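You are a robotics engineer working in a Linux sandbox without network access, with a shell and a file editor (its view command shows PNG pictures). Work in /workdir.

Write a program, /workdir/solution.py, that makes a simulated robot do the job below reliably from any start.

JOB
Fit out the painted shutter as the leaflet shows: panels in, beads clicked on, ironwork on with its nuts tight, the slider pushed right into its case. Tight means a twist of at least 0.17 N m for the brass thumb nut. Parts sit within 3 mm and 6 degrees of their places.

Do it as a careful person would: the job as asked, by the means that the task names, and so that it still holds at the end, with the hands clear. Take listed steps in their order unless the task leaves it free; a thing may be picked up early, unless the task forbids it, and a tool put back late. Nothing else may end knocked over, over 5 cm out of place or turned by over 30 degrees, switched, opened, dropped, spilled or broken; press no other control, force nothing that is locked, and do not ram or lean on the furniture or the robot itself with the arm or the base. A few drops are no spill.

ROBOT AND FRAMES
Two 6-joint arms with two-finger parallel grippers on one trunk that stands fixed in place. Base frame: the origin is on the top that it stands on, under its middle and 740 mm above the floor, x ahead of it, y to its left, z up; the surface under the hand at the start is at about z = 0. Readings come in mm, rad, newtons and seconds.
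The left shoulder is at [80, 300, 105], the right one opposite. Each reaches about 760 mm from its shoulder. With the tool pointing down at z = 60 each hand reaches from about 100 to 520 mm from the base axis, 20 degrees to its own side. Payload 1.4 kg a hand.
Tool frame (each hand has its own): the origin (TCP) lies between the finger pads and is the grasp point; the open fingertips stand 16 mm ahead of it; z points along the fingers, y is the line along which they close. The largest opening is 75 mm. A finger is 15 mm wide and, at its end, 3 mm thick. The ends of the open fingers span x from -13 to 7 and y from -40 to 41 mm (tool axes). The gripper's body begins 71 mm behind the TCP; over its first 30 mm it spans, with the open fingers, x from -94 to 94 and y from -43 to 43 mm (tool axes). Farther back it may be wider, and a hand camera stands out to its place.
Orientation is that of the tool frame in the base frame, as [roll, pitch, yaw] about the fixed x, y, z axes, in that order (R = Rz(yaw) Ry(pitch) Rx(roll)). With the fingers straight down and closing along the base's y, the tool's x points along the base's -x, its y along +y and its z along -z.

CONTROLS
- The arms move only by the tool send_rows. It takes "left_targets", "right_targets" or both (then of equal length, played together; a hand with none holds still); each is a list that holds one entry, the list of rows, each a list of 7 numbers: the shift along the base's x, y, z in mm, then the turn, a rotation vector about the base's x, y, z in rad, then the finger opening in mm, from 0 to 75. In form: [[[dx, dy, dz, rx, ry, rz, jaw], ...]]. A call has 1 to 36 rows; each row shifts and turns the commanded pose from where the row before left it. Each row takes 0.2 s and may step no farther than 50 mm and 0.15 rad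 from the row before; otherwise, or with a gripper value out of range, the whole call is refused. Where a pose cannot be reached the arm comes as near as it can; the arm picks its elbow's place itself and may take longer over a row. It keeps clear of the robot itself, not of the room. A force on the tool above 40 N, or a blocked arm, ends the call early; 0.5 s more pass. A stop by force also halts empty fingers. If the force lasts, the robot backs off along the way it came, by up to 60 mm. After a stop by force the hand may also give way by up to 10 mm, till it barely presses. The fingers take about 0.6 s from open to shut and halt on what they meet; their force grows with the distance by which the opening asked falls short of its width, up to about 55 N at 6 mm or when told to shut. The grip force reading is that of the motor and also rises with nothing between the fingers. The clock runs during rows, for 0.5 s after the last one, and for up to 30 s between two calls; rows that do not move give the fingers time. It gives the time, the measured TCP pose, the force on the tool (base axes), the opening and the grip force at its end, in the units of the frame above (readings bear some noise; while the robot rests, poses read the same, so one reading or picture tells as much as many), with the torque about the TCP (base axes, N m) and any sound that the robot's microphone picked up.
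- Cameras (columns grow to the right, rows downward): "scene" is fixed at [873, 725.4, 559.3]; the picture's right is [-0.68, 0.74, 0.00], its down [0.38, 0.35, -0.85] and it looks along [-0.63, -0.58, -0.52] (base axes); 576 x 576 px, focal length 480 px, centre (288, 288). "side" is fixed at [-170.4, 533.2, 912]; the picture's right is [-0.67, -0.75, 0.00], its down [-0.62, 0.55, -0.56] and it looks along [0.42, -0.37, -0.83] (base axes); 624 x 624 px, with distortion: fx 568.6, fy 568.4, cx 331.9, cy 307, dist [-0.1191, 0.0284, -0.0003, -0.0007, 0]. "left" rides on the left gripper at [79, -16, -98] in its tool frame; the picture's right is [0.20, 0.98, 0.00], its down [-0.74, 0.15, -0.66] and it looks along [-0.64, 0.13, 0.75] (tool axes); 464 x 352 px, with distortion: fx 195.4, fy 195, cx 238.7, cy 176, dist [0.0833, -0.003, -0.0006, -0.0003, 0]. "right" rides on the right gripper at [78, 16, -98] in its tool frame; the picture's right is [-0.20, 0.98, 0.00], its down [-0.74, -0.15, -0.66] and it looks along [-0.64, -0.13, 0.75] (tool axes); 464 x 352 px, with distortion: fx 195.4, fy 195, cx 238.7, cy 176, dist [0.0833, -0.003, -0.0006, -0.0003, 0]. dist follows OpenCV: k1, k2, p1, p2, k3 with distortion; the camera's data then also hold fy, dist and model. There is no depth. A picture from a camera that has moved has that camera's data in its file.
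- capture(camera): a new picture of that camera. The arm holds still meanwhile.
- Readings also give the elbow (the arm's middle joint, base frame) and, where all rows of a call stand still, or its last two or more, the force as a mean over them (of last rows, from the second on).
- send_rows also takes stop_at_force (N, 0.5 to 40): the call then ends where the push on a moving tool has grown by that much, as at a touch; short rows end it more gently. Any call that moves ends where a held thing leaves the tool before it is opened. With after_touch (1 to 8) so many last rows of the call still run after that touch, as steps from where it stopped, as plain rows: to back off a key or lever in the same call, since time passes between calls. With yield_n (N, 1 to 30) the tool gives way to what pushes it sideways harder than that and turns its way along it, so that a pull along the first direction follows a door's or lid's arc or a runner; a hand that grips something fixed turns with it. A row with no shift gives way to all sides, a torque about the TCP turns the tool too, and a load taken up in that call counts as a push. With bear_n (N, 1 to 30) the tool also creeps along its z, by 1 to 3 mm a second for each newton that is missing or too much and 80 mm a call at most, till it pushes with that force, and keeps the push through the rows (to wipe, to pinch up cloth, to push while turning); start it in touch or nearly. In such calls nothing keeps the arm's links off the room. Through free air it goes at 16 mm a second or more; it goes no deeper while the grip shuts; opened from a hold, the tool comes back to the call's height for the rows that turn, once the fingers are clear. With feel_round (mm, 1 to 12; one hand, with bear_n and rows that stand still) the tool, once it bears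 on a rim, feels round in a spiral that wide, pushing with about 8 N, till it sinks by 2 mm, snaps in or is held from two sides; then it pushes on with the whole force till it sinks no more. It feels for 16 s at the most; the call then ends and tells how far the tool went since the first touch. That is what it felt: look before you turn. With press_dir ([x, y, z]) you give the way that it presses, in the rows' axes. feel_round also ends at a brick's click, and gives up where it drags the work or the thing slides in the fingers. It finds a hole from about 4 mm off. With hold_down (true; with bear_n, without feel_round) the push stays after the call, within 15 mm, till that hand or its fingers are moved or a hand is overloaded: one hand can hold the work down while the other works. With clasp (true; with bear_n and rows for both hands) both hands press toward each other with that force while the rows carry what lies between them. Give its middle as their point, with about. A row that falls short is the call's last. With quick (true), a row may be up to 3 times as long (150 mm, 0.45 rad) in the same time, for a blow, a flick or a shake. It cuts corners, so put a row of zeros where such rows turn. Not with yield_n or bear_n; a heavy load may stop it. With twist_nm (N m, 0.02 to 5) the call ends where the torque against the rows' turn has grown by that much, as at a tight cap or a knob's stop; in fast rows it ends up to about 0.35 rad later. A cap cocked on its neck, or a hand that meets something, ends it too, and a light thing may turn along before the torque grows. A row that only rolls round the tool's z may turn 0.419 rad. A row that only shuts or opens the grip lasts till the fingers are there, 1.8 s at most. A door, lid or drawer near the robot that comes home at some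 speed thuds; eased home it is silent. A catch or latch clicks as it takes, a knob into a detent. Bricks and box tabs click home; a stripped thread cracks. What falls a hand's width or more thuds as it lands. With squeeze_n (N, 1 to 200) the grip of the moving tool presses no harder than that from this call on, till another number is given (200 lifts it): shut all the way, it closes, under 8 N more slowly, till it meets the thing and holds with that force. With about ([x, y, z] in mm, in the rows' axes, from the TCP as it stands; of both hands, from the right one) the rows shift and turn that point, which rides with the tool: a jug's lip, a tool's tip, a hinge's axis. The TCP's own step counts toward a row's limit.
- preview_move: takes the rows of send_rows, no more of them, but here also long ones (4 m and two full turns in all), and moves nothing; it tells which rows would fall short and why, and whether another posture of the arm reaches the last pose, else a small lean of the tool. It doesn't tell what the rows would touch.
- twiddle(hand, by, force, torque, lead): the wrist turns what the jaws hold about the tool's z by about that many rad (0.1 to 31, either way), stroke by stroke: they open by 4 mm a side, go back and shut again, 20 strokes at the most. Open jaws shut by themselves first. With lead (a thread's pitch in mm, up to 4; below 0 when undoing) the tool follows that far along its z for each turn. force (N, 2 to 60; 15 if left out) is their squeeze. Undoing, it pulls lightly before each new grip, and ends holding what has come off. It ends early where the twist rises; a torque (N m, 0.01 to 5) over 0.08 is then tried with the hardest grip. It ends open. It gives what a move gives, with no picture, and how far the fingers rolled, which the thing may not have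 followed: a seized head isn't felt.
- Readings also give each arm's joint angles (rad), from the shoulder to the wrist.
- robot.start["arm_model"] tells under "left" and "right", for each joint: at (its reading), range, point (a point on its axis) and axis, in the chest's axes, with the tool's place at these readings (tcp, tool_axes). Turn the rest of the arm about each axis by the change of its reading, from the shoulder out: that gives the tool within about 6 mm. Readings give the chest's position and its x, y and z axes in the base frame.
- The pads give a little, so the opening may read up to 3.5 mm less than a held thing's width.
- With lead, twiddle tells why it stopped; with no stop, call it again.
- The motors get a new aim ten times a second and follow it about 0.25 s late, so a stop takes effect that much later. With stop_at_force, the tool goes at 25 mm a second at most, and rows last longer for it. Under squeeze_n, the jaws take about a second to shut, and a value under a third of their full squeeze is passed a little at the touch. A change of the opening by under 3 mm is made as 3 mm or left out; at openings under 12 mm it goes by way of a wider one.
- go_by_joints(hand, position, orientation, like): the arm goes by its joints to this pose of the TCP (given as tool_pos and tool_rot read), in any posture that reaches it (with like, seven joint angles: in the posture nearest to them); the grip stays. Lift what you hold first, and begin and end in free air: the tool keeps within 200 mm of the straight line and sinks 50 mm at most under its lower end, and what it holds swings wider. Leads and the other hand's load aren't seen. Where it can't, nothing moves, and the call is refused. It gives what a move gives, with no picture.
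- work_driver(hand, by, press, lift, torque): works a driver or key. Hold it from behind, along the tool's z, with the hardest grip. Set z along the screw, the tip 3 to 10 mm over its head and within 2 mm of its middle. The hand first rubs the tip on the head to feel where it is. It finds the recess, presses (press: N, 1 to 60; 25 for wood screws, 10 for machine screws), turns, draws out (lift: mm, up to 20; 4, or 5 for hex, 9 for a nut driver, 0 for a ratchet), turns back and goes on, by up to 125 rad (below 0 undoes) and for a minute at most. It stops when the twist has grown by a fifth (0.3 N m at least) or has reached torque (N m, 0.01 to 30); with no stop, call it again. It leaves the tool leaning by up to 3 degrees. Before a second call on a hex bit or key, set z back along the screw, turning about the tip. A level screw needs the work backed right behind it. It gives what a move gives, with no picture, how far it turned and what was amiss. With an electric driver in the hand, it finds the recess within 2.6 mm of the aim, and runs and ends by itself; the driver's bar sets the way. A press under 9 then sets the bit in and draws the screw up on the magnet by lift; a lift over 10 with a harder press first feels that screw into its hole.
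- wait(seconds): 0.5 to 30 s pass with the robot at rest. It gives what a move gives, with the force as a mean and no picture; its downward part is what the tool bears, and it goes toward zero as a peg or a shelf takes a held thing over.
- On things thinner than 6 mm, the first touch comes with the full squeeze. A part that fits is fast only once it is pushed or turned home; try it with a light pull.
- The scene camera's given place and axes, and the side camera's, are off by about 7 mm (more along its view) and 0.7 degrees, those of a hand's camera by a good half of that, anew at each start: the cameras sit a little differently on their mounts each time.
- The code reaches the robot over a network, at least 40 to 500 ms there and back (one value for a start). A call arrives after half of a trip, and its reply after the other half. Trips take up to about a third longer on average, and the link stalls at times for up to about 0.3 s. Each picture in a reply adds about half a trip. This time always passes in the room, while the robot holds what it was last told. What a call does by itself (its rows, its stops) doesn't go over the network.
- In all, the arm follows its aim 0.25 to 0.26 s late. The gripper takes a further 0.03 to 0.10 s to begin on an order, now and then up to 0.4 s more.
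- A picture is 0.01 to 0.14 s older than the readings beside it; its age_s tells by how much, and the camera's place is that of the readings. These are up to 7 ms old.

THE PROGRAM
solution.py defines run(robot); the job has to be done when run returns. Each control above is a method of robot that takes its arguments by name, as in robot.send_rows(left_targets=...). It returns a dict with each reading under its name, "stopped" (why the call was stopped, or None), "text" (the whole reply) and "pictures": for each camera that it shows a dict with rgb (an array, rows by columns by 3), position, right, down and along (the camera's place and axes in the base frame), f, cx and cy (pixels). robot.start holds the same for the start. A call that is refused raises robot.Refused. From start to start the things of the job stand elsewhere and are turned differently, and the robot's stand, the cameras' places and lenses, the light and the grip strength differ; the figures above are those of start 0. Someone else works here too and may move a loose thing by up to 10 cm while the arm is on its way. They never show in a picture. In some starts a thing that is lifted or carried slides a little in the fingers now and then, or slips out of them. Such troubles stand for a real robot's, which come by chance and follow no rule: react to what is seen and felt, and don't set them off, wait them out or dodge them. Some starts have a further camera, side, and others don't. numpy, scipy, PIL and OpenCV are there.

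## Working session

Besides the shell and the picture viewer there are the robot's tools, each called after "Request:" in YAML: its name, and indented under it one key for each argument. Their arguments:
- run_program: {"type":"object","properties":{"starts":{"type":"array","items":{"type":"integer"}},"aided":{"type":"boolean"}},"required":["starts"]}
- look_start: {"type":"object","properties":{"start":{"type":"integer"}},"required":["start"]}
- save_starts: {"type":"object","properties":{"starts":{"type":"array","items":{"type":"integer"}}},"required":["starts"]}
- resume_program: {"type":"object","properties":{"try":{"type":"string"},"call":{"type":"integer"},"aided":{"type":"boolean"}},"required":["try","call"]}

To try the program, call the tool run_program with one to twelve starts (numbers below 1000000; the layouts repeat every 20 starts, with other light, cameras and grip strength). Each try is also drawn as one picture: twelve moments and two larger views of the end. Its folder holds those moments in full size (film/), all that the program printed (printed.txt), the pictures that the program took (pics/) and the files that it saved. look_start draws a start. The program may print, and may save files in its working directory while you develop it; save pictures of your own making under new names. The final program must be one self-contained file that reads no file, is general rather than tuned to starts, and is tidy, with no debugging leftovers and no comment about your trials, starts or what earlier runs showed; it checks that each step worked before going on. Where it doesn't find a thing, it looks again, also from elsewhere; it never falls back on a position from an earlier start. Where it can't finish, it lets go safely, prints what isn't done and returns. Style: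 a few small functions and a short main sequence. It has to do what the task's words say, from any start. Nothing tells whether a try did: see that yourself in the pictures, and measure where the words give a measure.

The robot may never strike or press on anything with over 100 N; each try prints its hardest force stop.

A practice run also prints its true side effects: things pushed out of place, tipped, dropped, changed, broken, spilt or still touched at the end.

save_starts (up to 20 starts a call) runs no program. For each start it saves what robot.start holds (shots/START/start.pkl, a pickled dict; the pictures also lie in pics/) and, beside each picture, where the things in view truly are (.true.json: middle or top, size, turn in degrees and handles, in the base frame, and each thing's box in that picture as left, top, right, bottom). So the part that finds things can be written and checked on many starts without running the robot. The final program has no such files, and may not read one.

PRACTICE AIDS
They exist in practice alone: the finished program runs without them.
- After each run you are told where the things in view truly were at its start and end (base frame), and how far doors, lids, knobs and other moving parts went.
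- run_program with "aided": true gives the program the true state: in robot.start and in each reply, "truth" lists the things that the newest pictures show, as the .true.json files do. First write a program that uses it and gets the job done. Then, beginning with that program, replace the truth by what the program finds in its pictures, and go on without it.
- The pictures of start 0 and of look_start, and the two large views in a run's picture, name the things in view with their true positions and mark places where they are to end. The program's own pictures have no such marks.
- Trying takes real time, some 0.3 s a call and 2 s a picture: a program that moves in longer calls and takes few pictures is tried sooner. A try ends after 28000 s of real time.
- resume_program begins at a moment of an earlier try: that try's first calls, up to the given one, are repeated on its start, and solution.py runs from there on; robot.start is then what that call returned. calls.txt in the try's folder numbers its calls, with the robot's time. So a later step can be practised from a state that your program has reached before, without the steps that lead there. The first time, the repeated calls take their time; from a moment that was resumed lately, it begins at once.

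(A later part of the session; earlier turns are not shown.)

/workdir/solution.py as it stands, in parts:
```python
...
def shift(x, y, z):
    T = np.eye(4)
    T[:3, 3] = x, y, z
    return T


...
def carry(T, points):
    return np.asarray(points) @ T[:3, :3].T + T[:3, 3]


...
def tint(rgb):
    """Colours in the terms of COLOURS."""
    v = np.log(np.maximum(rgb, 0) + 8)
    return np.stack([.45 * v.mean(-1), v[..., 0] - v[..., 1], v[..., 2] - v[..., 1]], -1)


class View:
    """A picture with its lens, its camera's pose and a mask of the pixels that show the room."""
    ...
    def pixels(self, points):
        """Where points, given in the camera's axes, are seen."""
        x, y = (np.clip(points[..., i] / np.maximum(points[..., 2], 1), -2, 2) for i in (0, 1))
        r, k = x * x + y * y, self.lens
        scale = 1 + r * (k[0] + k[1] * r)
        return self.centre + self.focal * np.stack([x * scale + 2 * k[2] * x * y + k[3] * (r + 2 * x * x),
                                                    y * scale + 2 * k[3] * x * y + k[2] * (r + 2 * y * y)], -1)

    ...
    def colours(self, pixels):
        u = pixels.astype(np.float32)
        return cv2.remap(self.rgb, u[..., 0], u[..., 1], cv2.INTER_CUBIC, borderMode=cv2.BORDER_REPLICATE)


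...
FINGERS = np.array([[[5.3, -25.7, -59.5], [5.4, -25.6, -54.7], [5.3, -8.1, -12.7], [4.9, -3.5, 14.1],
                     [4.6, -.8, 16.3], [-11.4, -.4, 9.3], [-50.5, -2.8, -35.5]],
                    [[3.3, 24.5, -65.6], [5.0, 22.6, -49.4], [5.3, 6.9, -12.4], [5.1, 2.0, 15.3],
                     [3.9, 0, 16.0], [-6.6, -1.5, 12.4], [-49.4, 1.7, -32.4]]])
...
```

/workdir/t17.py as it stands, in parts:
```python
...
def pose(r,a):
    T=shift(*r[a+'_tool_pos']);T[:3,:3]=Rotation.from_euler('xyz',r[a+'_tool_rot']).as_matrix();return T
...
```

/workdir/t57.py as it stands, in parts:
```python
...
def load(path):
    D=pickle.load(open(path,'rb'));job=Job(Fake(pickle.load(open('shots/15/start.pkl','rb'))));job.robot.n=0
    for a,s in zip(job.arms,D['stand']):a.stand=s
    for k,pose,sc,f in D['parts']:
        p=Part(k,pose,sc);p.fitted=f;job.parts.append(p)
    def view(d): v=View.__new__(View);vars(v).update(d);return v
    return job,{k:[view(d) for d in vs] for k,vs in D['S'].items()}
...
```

View /workdir/v/ends.png

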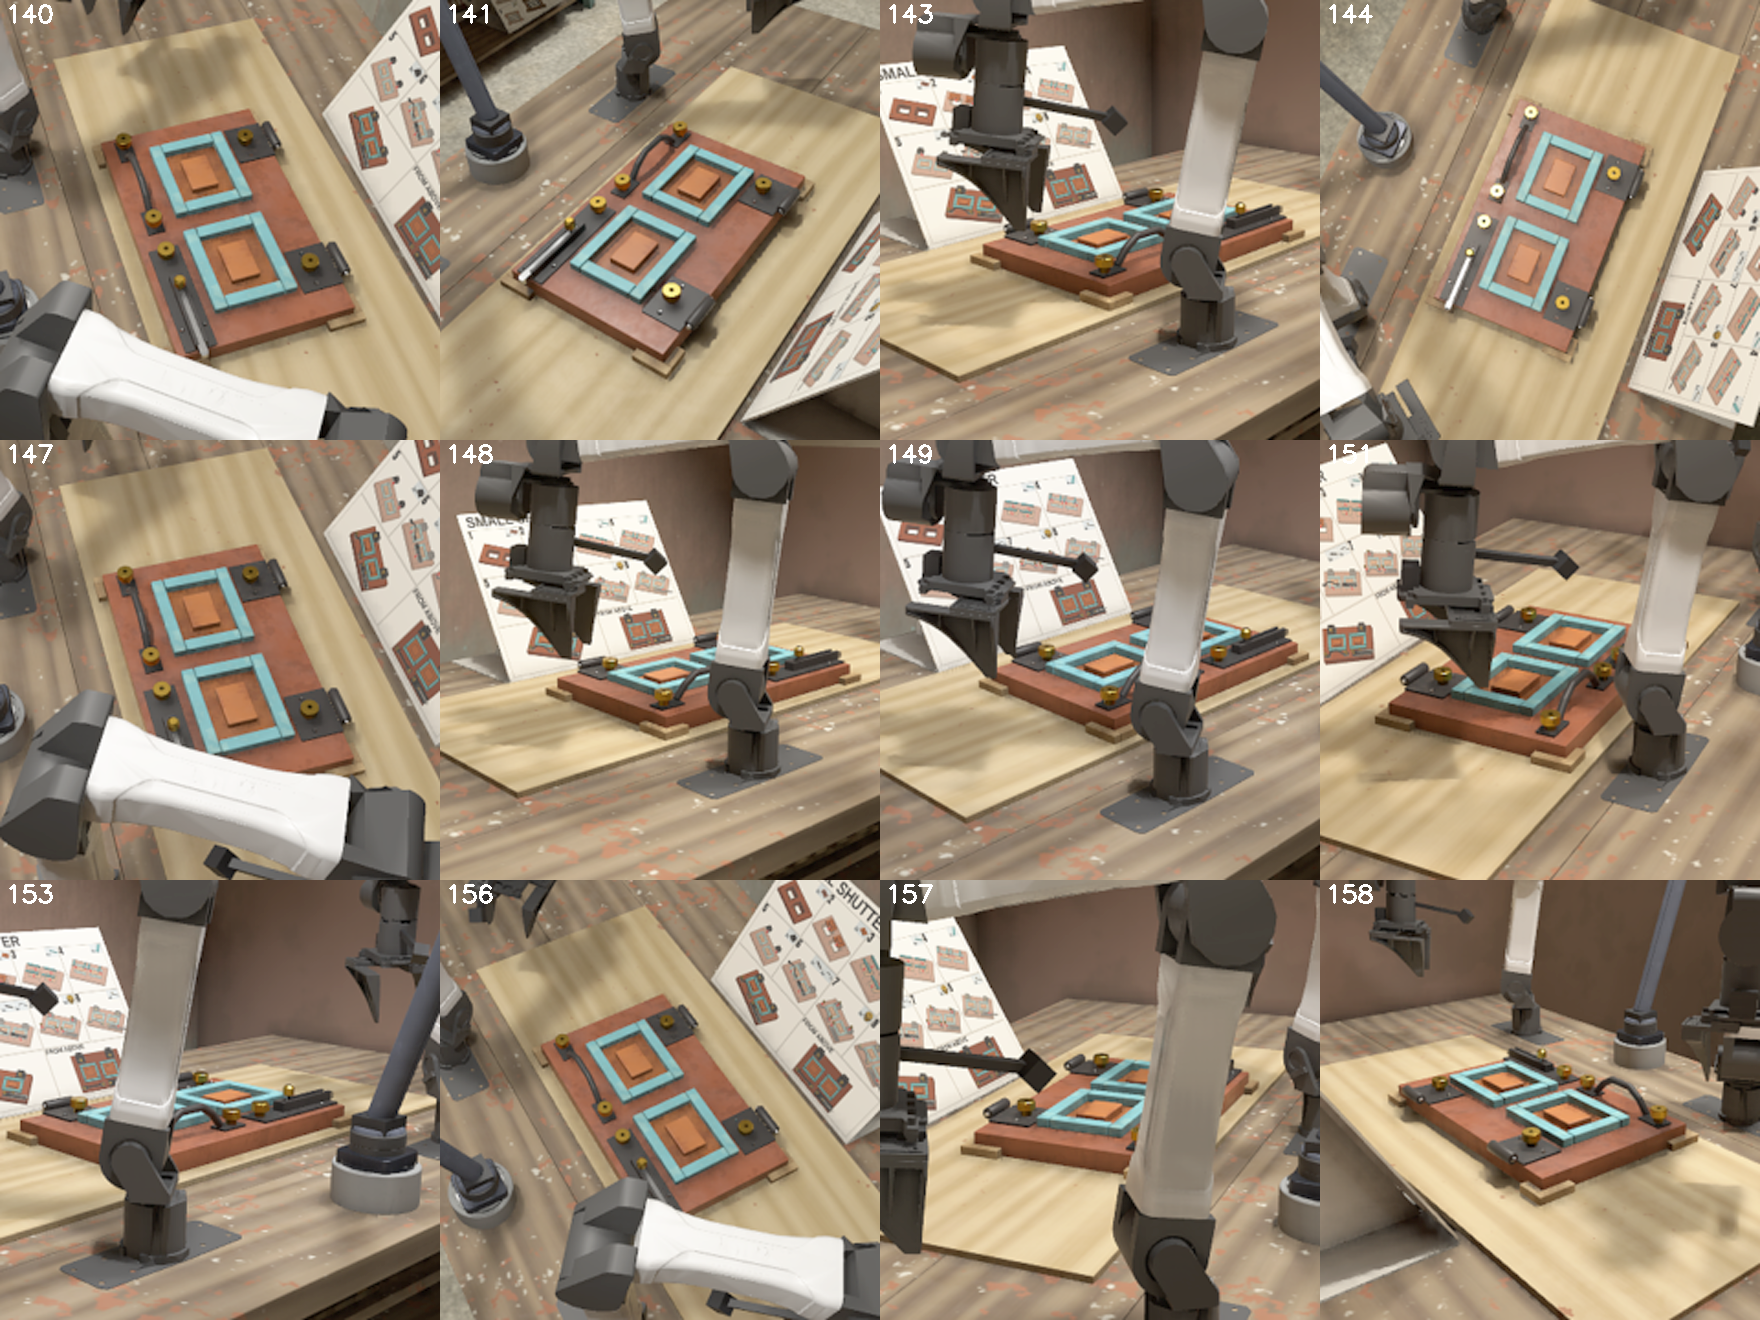

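```bash
cd /workdir && cat > t81.py <<'EOF'
import glob,sys,cv2,json,os,numpy as np
from solution import *
run=sys.argv[1]
MOUNT={'left':(79,-16,-98,[.20,.98,0],[-.74,.15,-.66],[-.64,.13,.75]),'right':(78,16,-98,[-.20,.98,0],[-.74,-.15,-.66],[-.64,-.13,.75])}
def width(f):
    j=json.load(open(f[:-3]+'json'));j['rgb']=cv2.imread(f)[...,::-1];v=View(j);n='left' if 'left' in f else 'right'
    m=MOUNT[n];M=shift(*m[:3]);M[:3,:3]=Rotation.from_matrix(np.array(m[3:]).T).as_matrix();best=[]
    for w in range(6,78,3):
        F=(FINGERS+np.array([[[0,-w/2,0]],[[0,w/2,0]]]))*(1,1 if n=='left' else -1,1)
        t=np.linspace(.05,.95,14)[:,None];P=F[:,1,None]*(1-t)+F[:,2,None]*t
        s=np.sign(P[...,1:2])*np.array([0,1,0])
        a=[tint(v.colours(v.pixels(carry(inv(M),P+k*s))))[...,0] for k in(-4,4)]
        best.append(((a[1]-a[0]).clip(-.2,.2).mean(),w))
    return max(best)[1],n,(v.pose@inv(M))[:3,3]
for d in sorted(glob.glob(f'runs/{run}_start*')):
    fs=sorted((f for f in glob.glob(d+'/pics/*.png') if not os.path.basename(f).startswith('000')),key=lambda f:int(os.path.basename(f).split('_')[0]))
    rows=[(int(os.path.basename(f).split('_')[0]),*width(f)) for f in fs][14:]
    import pickle;pickle.dump(rows,open(f'tmp/seq_{d.split("start")[1]}.pkl','wb'))
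    print(d.split('start')[1],''.join(('O' if w>=70 else 'h') if n=='left' else ('o' if w>=70 else '-') for k,w,n,p in rows))
EOF
cat runs/038_start140/pics/978_right.json | head -c 500; echo; python t81.py 038
cat > t82.py <<'EOF'
import glob,os,cv2,numpy as np
rows=[]
for s in (143,148,149,157):
    fs=sorted(glob.glob(f'runs/038_start{s}/pics/*.png'),key=lambda f:int(os.path.basename(f).split('_')[0]))
    t=[]
    for f in (fs[-7],fs[-4],fs[-1]):
        p=(255*(cv2.imread(f)/255.)**.7).astype(np.uint8);cv2.putText(p,f'{s} {os.path.basename(f)}',(5,18),0,.55,(255,255,255),2);t.append(p)
    rows.append(np.hstack(t))
cv2.imwrite('v/last.png',np.vstack(rows))
EOF
python t82.py
```

```text
{"position": [77.2, 13.4, 155.2], "right": [-0.7374, 0.6742, 0.0436], "down": [0.5077, 0.5104, 0.6941], "along": [0.4457, 0.5339, -0.7186], "f": 195.4, "cx": 238.7, "cy": 176.0, "fy": 195.0, "dist": [0.0833, -0.003, -0.0006, -0.0003, 0], "model": "radial", "age_s": 0.113}
140 hhhhhOhhhhhh-----oo-----o----oo----oOhhhhOOhhhhhhhhhhhOhhhhOhhho-----oOhhhhhho----oOOhhhOo--OhhhhOo----oo--hhhhhOo--------o----oo----o
141 OhhhhOhhhhhOo----oo----oo----oo----oOhho----oOhOOhhhhhhOhOOOOOhOhhOhOOh---OOho----oOhhhhhhhhhhOhhho-----ohhhhhhho----oOhhhhhhhhhhhhhOo--hhhhhOo----oo--hhhhhho----oo----oo----o
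143 OhhhhOOhhhhOo--OhhhhOOhhhhOo----o-----oOhhhhOOhhhhOOhhhhOOOOOOOOOOhOOOOhhOhhhhOOhhhhhOOhhOOhhhhOo-oooo----ohOOOOhhhhho--OhhhhOo-oo-o-oo-o----o--oo----oo-OhhhhOo----oo----o--ooo------
144 OhhhhOhhhhhOo----oo----oo----oo-oooo----oOhho----oOhhhhOOhhhhOhhOhhhhOOhOo-----oOhhhhhO-----oOhhhhOo--Ohhhhho----oo----oo----oo----oo----o
147 hhhhhhhhhhhhhhhhhhhhhho----oo-----o-----o-----hhho----oOhhhhhhhhhhhhhhhhhhhh-------hhhhhhho----ohhhhhhhhh---OOhhhh------o--hhhhhhhhh-----oo---oo-------o------
148 OhhhhOOhhhhOo--OhhhhOOhhhhO-----oo----ohhhhhOOhhhhOOhhhhOOhhhhOOhhhhhOOhhhhhOOOOOo-------oOhhhhOo--OhhhhOo-oooo----ooo--oo--hhhhhho----oo-----o----o
149 OhhhhOOhOOOOhhhhO-----o------o--oo-----oo-----OhhhhOOhhhhOOhOOOOhhhhOOhhhhOOOho-hOOohOOo-OhOo---------oo--------o-----o--oo--------o--------OhhhhhOo-----OhhhhO---OhhhhOo-----o----o--OhhhhO------------------
151 OhhhhOOhhhhOOhhhhOOhhhhOo----o--o--o----oOhhhhOOhhhhOOhhhhOOOOhhhhOOhhhhhOOhhhhhOOhhhhOOhhhhO---OhhhhOo-----o--OhhhhOo----oo---------------o--------
153 OhhhhOOOhhhO------------o----o-----oOhh------OhhhhOOhhhhOOhhhhOOhh-------OhhhhhhOOOOhhhhhO------OhhhhO---OhhhhO------------------------------------
156 OhhhhOOOOOOhhhOo----o-----oo----oo----oOOOOhho----oOhhhhOOhhhhOhhOOOhhhhhOOhho-----oOhhhhhOo----oOhhhhOo-oooOhhhhOo----oo-oooo---oooo--oooOhhhOOOhhhhhhhOo----oo----o--ooooooooo-oooo-oooo--oooo----o
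157 hhhhhOOhOOhho----oo----oo----oo----oo----ooooo----oo----oo----oo----oOhho-----oOhho------OhOo-----o-----oo----oo----oo-------oo----oo----oo----oo----o
158 OOhhhOOhhhhOo--OhhhhOOhhhhOo----oo----oOhhhhOOhhhhOOhhhhOOhhhhOOhhhhhOOhhhhhOOOOOOhhhhhhhhhoooOhhhhOOhhhhOo--OhhhhOo-------oo--OhhhhOo----oo----oo----o
```

View /workdir/v/last.png

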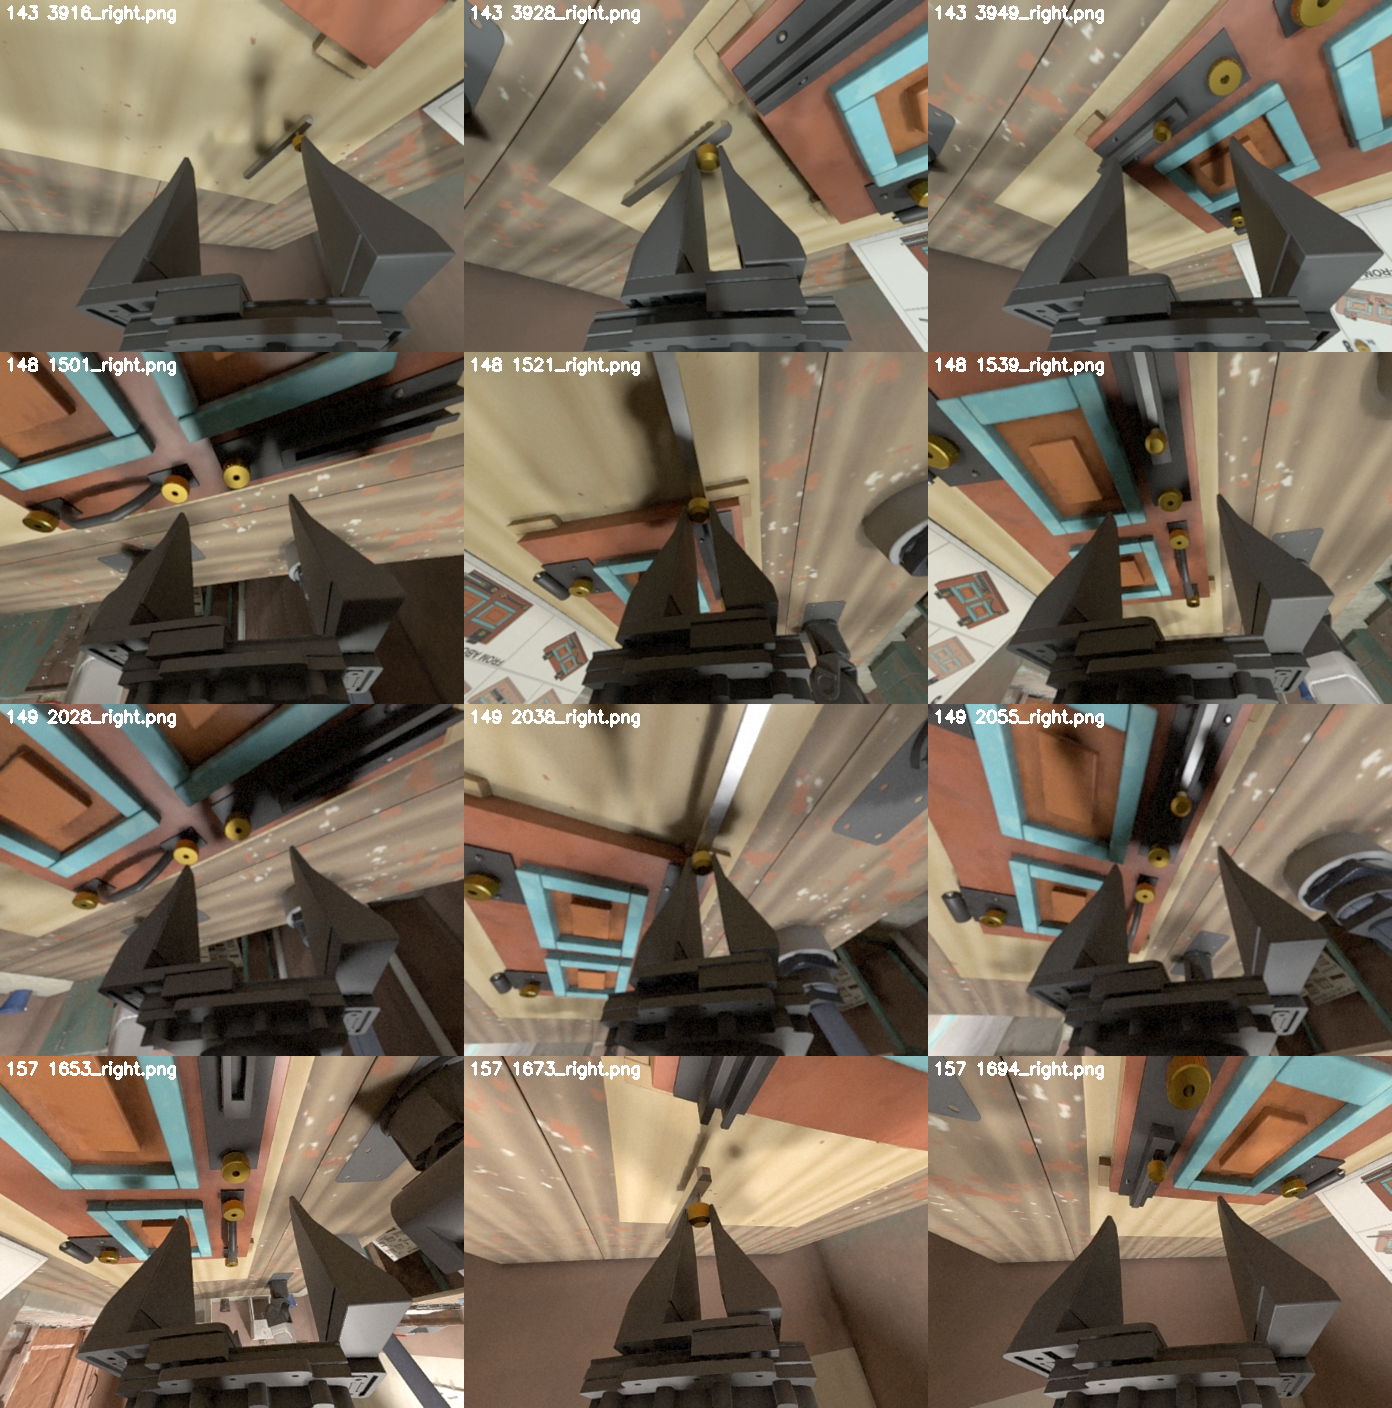

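```bash
cd /workdir && cat > t83.py <<'EOF'
import pickle,sys,re,glob,cv2,numpy as np
rows=[]
for s in (140,141,143,144,147,148,149,151,153,156,157,158):
    seq=pickle.load(open(f'tmp/seq_{s}.pkl','rb'))
    # high = look-around / search pose
    hi=''.join('H' if p[2]>98 and (w>=70 or p[2]>103) else '.' for k,w,n,p in seq)
    st=''.join('O' if w>=70 else 'h' for k,w,n,p in seq)
    out=[]
    for m in re.finditer('H{3,}',hi):
        i=m.start();out.append(f"{i}+{m.end()-i}:{st[max(0,i-5):i]}|{st[i:m.end()]}@{seq[i-1][3].round().astype(int).tolist()}")
    print(s,' '.join(out).replace(', ',','))
EOF
python t83.py
```

```text
140 
141 47+3:hhOOh|OOh@[143,189,50] 52+3:OOhhh|hhh@[142,181,52] 57+3:hhhOh|OOO@[151,255,49] 61+3:hOOOO|OhO@[164,258,65] 74+3:Ohhhh|OOh@[140,119,48]
143 56+5:Ohhhh|OOOOO@[328,143,75] 62+3:OOOOO|OOO@[163,307,80] 67+3:OOOOh|OOO@[171,323,52] 98+3:hhOOh|OOO@[507,-86,52] 106+6:Ohhhh|OhOOOO@[234,2,86] 128+3:hhOOh|OOh@[470,-310,56] 133+3:OOhOh|OOh@[470,-150,59] 144+3:hhOhh|OOh@[218,-272,57] 150+3:Ohhhh|OOh@[131,-41,61] 173+3:hhOhh|OOO@[506,-215,69]
144 32+3:hhOOh|OOO@[445,-341,55] 61+3:Ohhhh|Ohh@[329,-13,78]
147 2+3:hh|hhh@[211,428,62] 13+3:hhhhh|hhh@[365,545,55] 140+3:hhOOh|hhO@[461,-415,54]
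148 78+3:hhhOO|OOO@[510,19,90] 107+3:hhOOh|OOO@[469,-310,56] 115+4:Ohhhh|OOOh@[413,-14,86]
149 8+3:hhOOh|OOO@[217,445,62] 31+3:hhhOh|hOO@[348,-244,50] 60+3:hhOOh|OOO@[363,357,53] 80+3:OOhOh|hOO@[115,89,46] 84+3:hhOOO|hOO@[114,85,79] 89+3:hOOOh|OhO@[102,160,50] 100+3:hhhhh|hhO@[415,-189,49] 120+3:hhhOh|hOO@[421,-186,53] 130+3:hhhhh|hOh@[415,-189,50] 173+4:Ohhhh|hOhh@[416,-64,79]
151 32+3:hhOhh|Ohh@[392,-135,52] 58+3:Ohhhh|OOO@[280,188,75] 137+5:hhhhh|hhOhh@[168,135,88]
153 80+3:hhhhh|OOO@[415,215,57]
156 5+4:Ohhhh|OOOO@[321,88,72] 38+4:Ohhhh|OOOO@[279,-56,69] 65+3:hhOhh|OOO@[383,336,53] 105+3:hhOOh|OOO@[374,-390,59] 122+3:hhOOh|OOO@[307,-395,58] 129+3:OOhhh|OOO@[138,-122,43] 135+3:OOOhh|OOO@[138,-81,51] 141+3:OOOhh|hOO@[125,5,63] 167+4:hhOhh|OOOO@[507,-258,67] 172+3:OOOOO|OOO@[509,-241,69] 177+3:OOOOh|OOO@[220,-208,57] 182+3:OOOOh|OOO@[213,-206,56] 188+4:OOOhh|OOOO@[366,-233,65]
157 5+4:hhhhh|OOhO@[317,-171,90] 41+4:Ohhhh|OOOO@[277,-316,66] 89+3:hhhhh|OhO@[348,21,58]
158 76+6:hhhhh|OOOOOO@[462,229,64] 91+3:hhhhh|OOO@[125,-27,67]
```

```bash
cd /workdir && cat > t84.py <<'EOF'
import pickle,sys,glob,cv2,numpy as np
rows=[]
for a in sys.argv[2:]:
    s,i=map(int,a.split(':'));seq=pickle.load(open(f'tmp/seq_{s}.pkl','rb'));t=[]
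    for k in range(i-2,i+4):
        f=glob.glob(f'runs/038_start{s}/pics/{seq[k][0]:03d}_*.png')[0]
        p=cv2.resize((255*(cv2.imread(f)[:290,40:424]/255.)**.7).astype(np.uint8),(256,193),interpolation=cv2.INTER_AREA)
        cv2.putText(p,f'{s}:{k} #{seq[k][0]}',(3,14),0,.45,(255,255,255),1);t.append(p)
    rows.append(np.hstack(t))
cv2.imwrite(sys.argv[1],np.vstack(rows))
EOF
python t84.py v/s1.png 149:8 149:60 149:80 156:65 156:105 156:129 156:167 156:177; python t84.py v/s2.png 143:98 143:128 143:173 144:32 147:2 148:107 151:32 158:76
```

```text
(no output)
```

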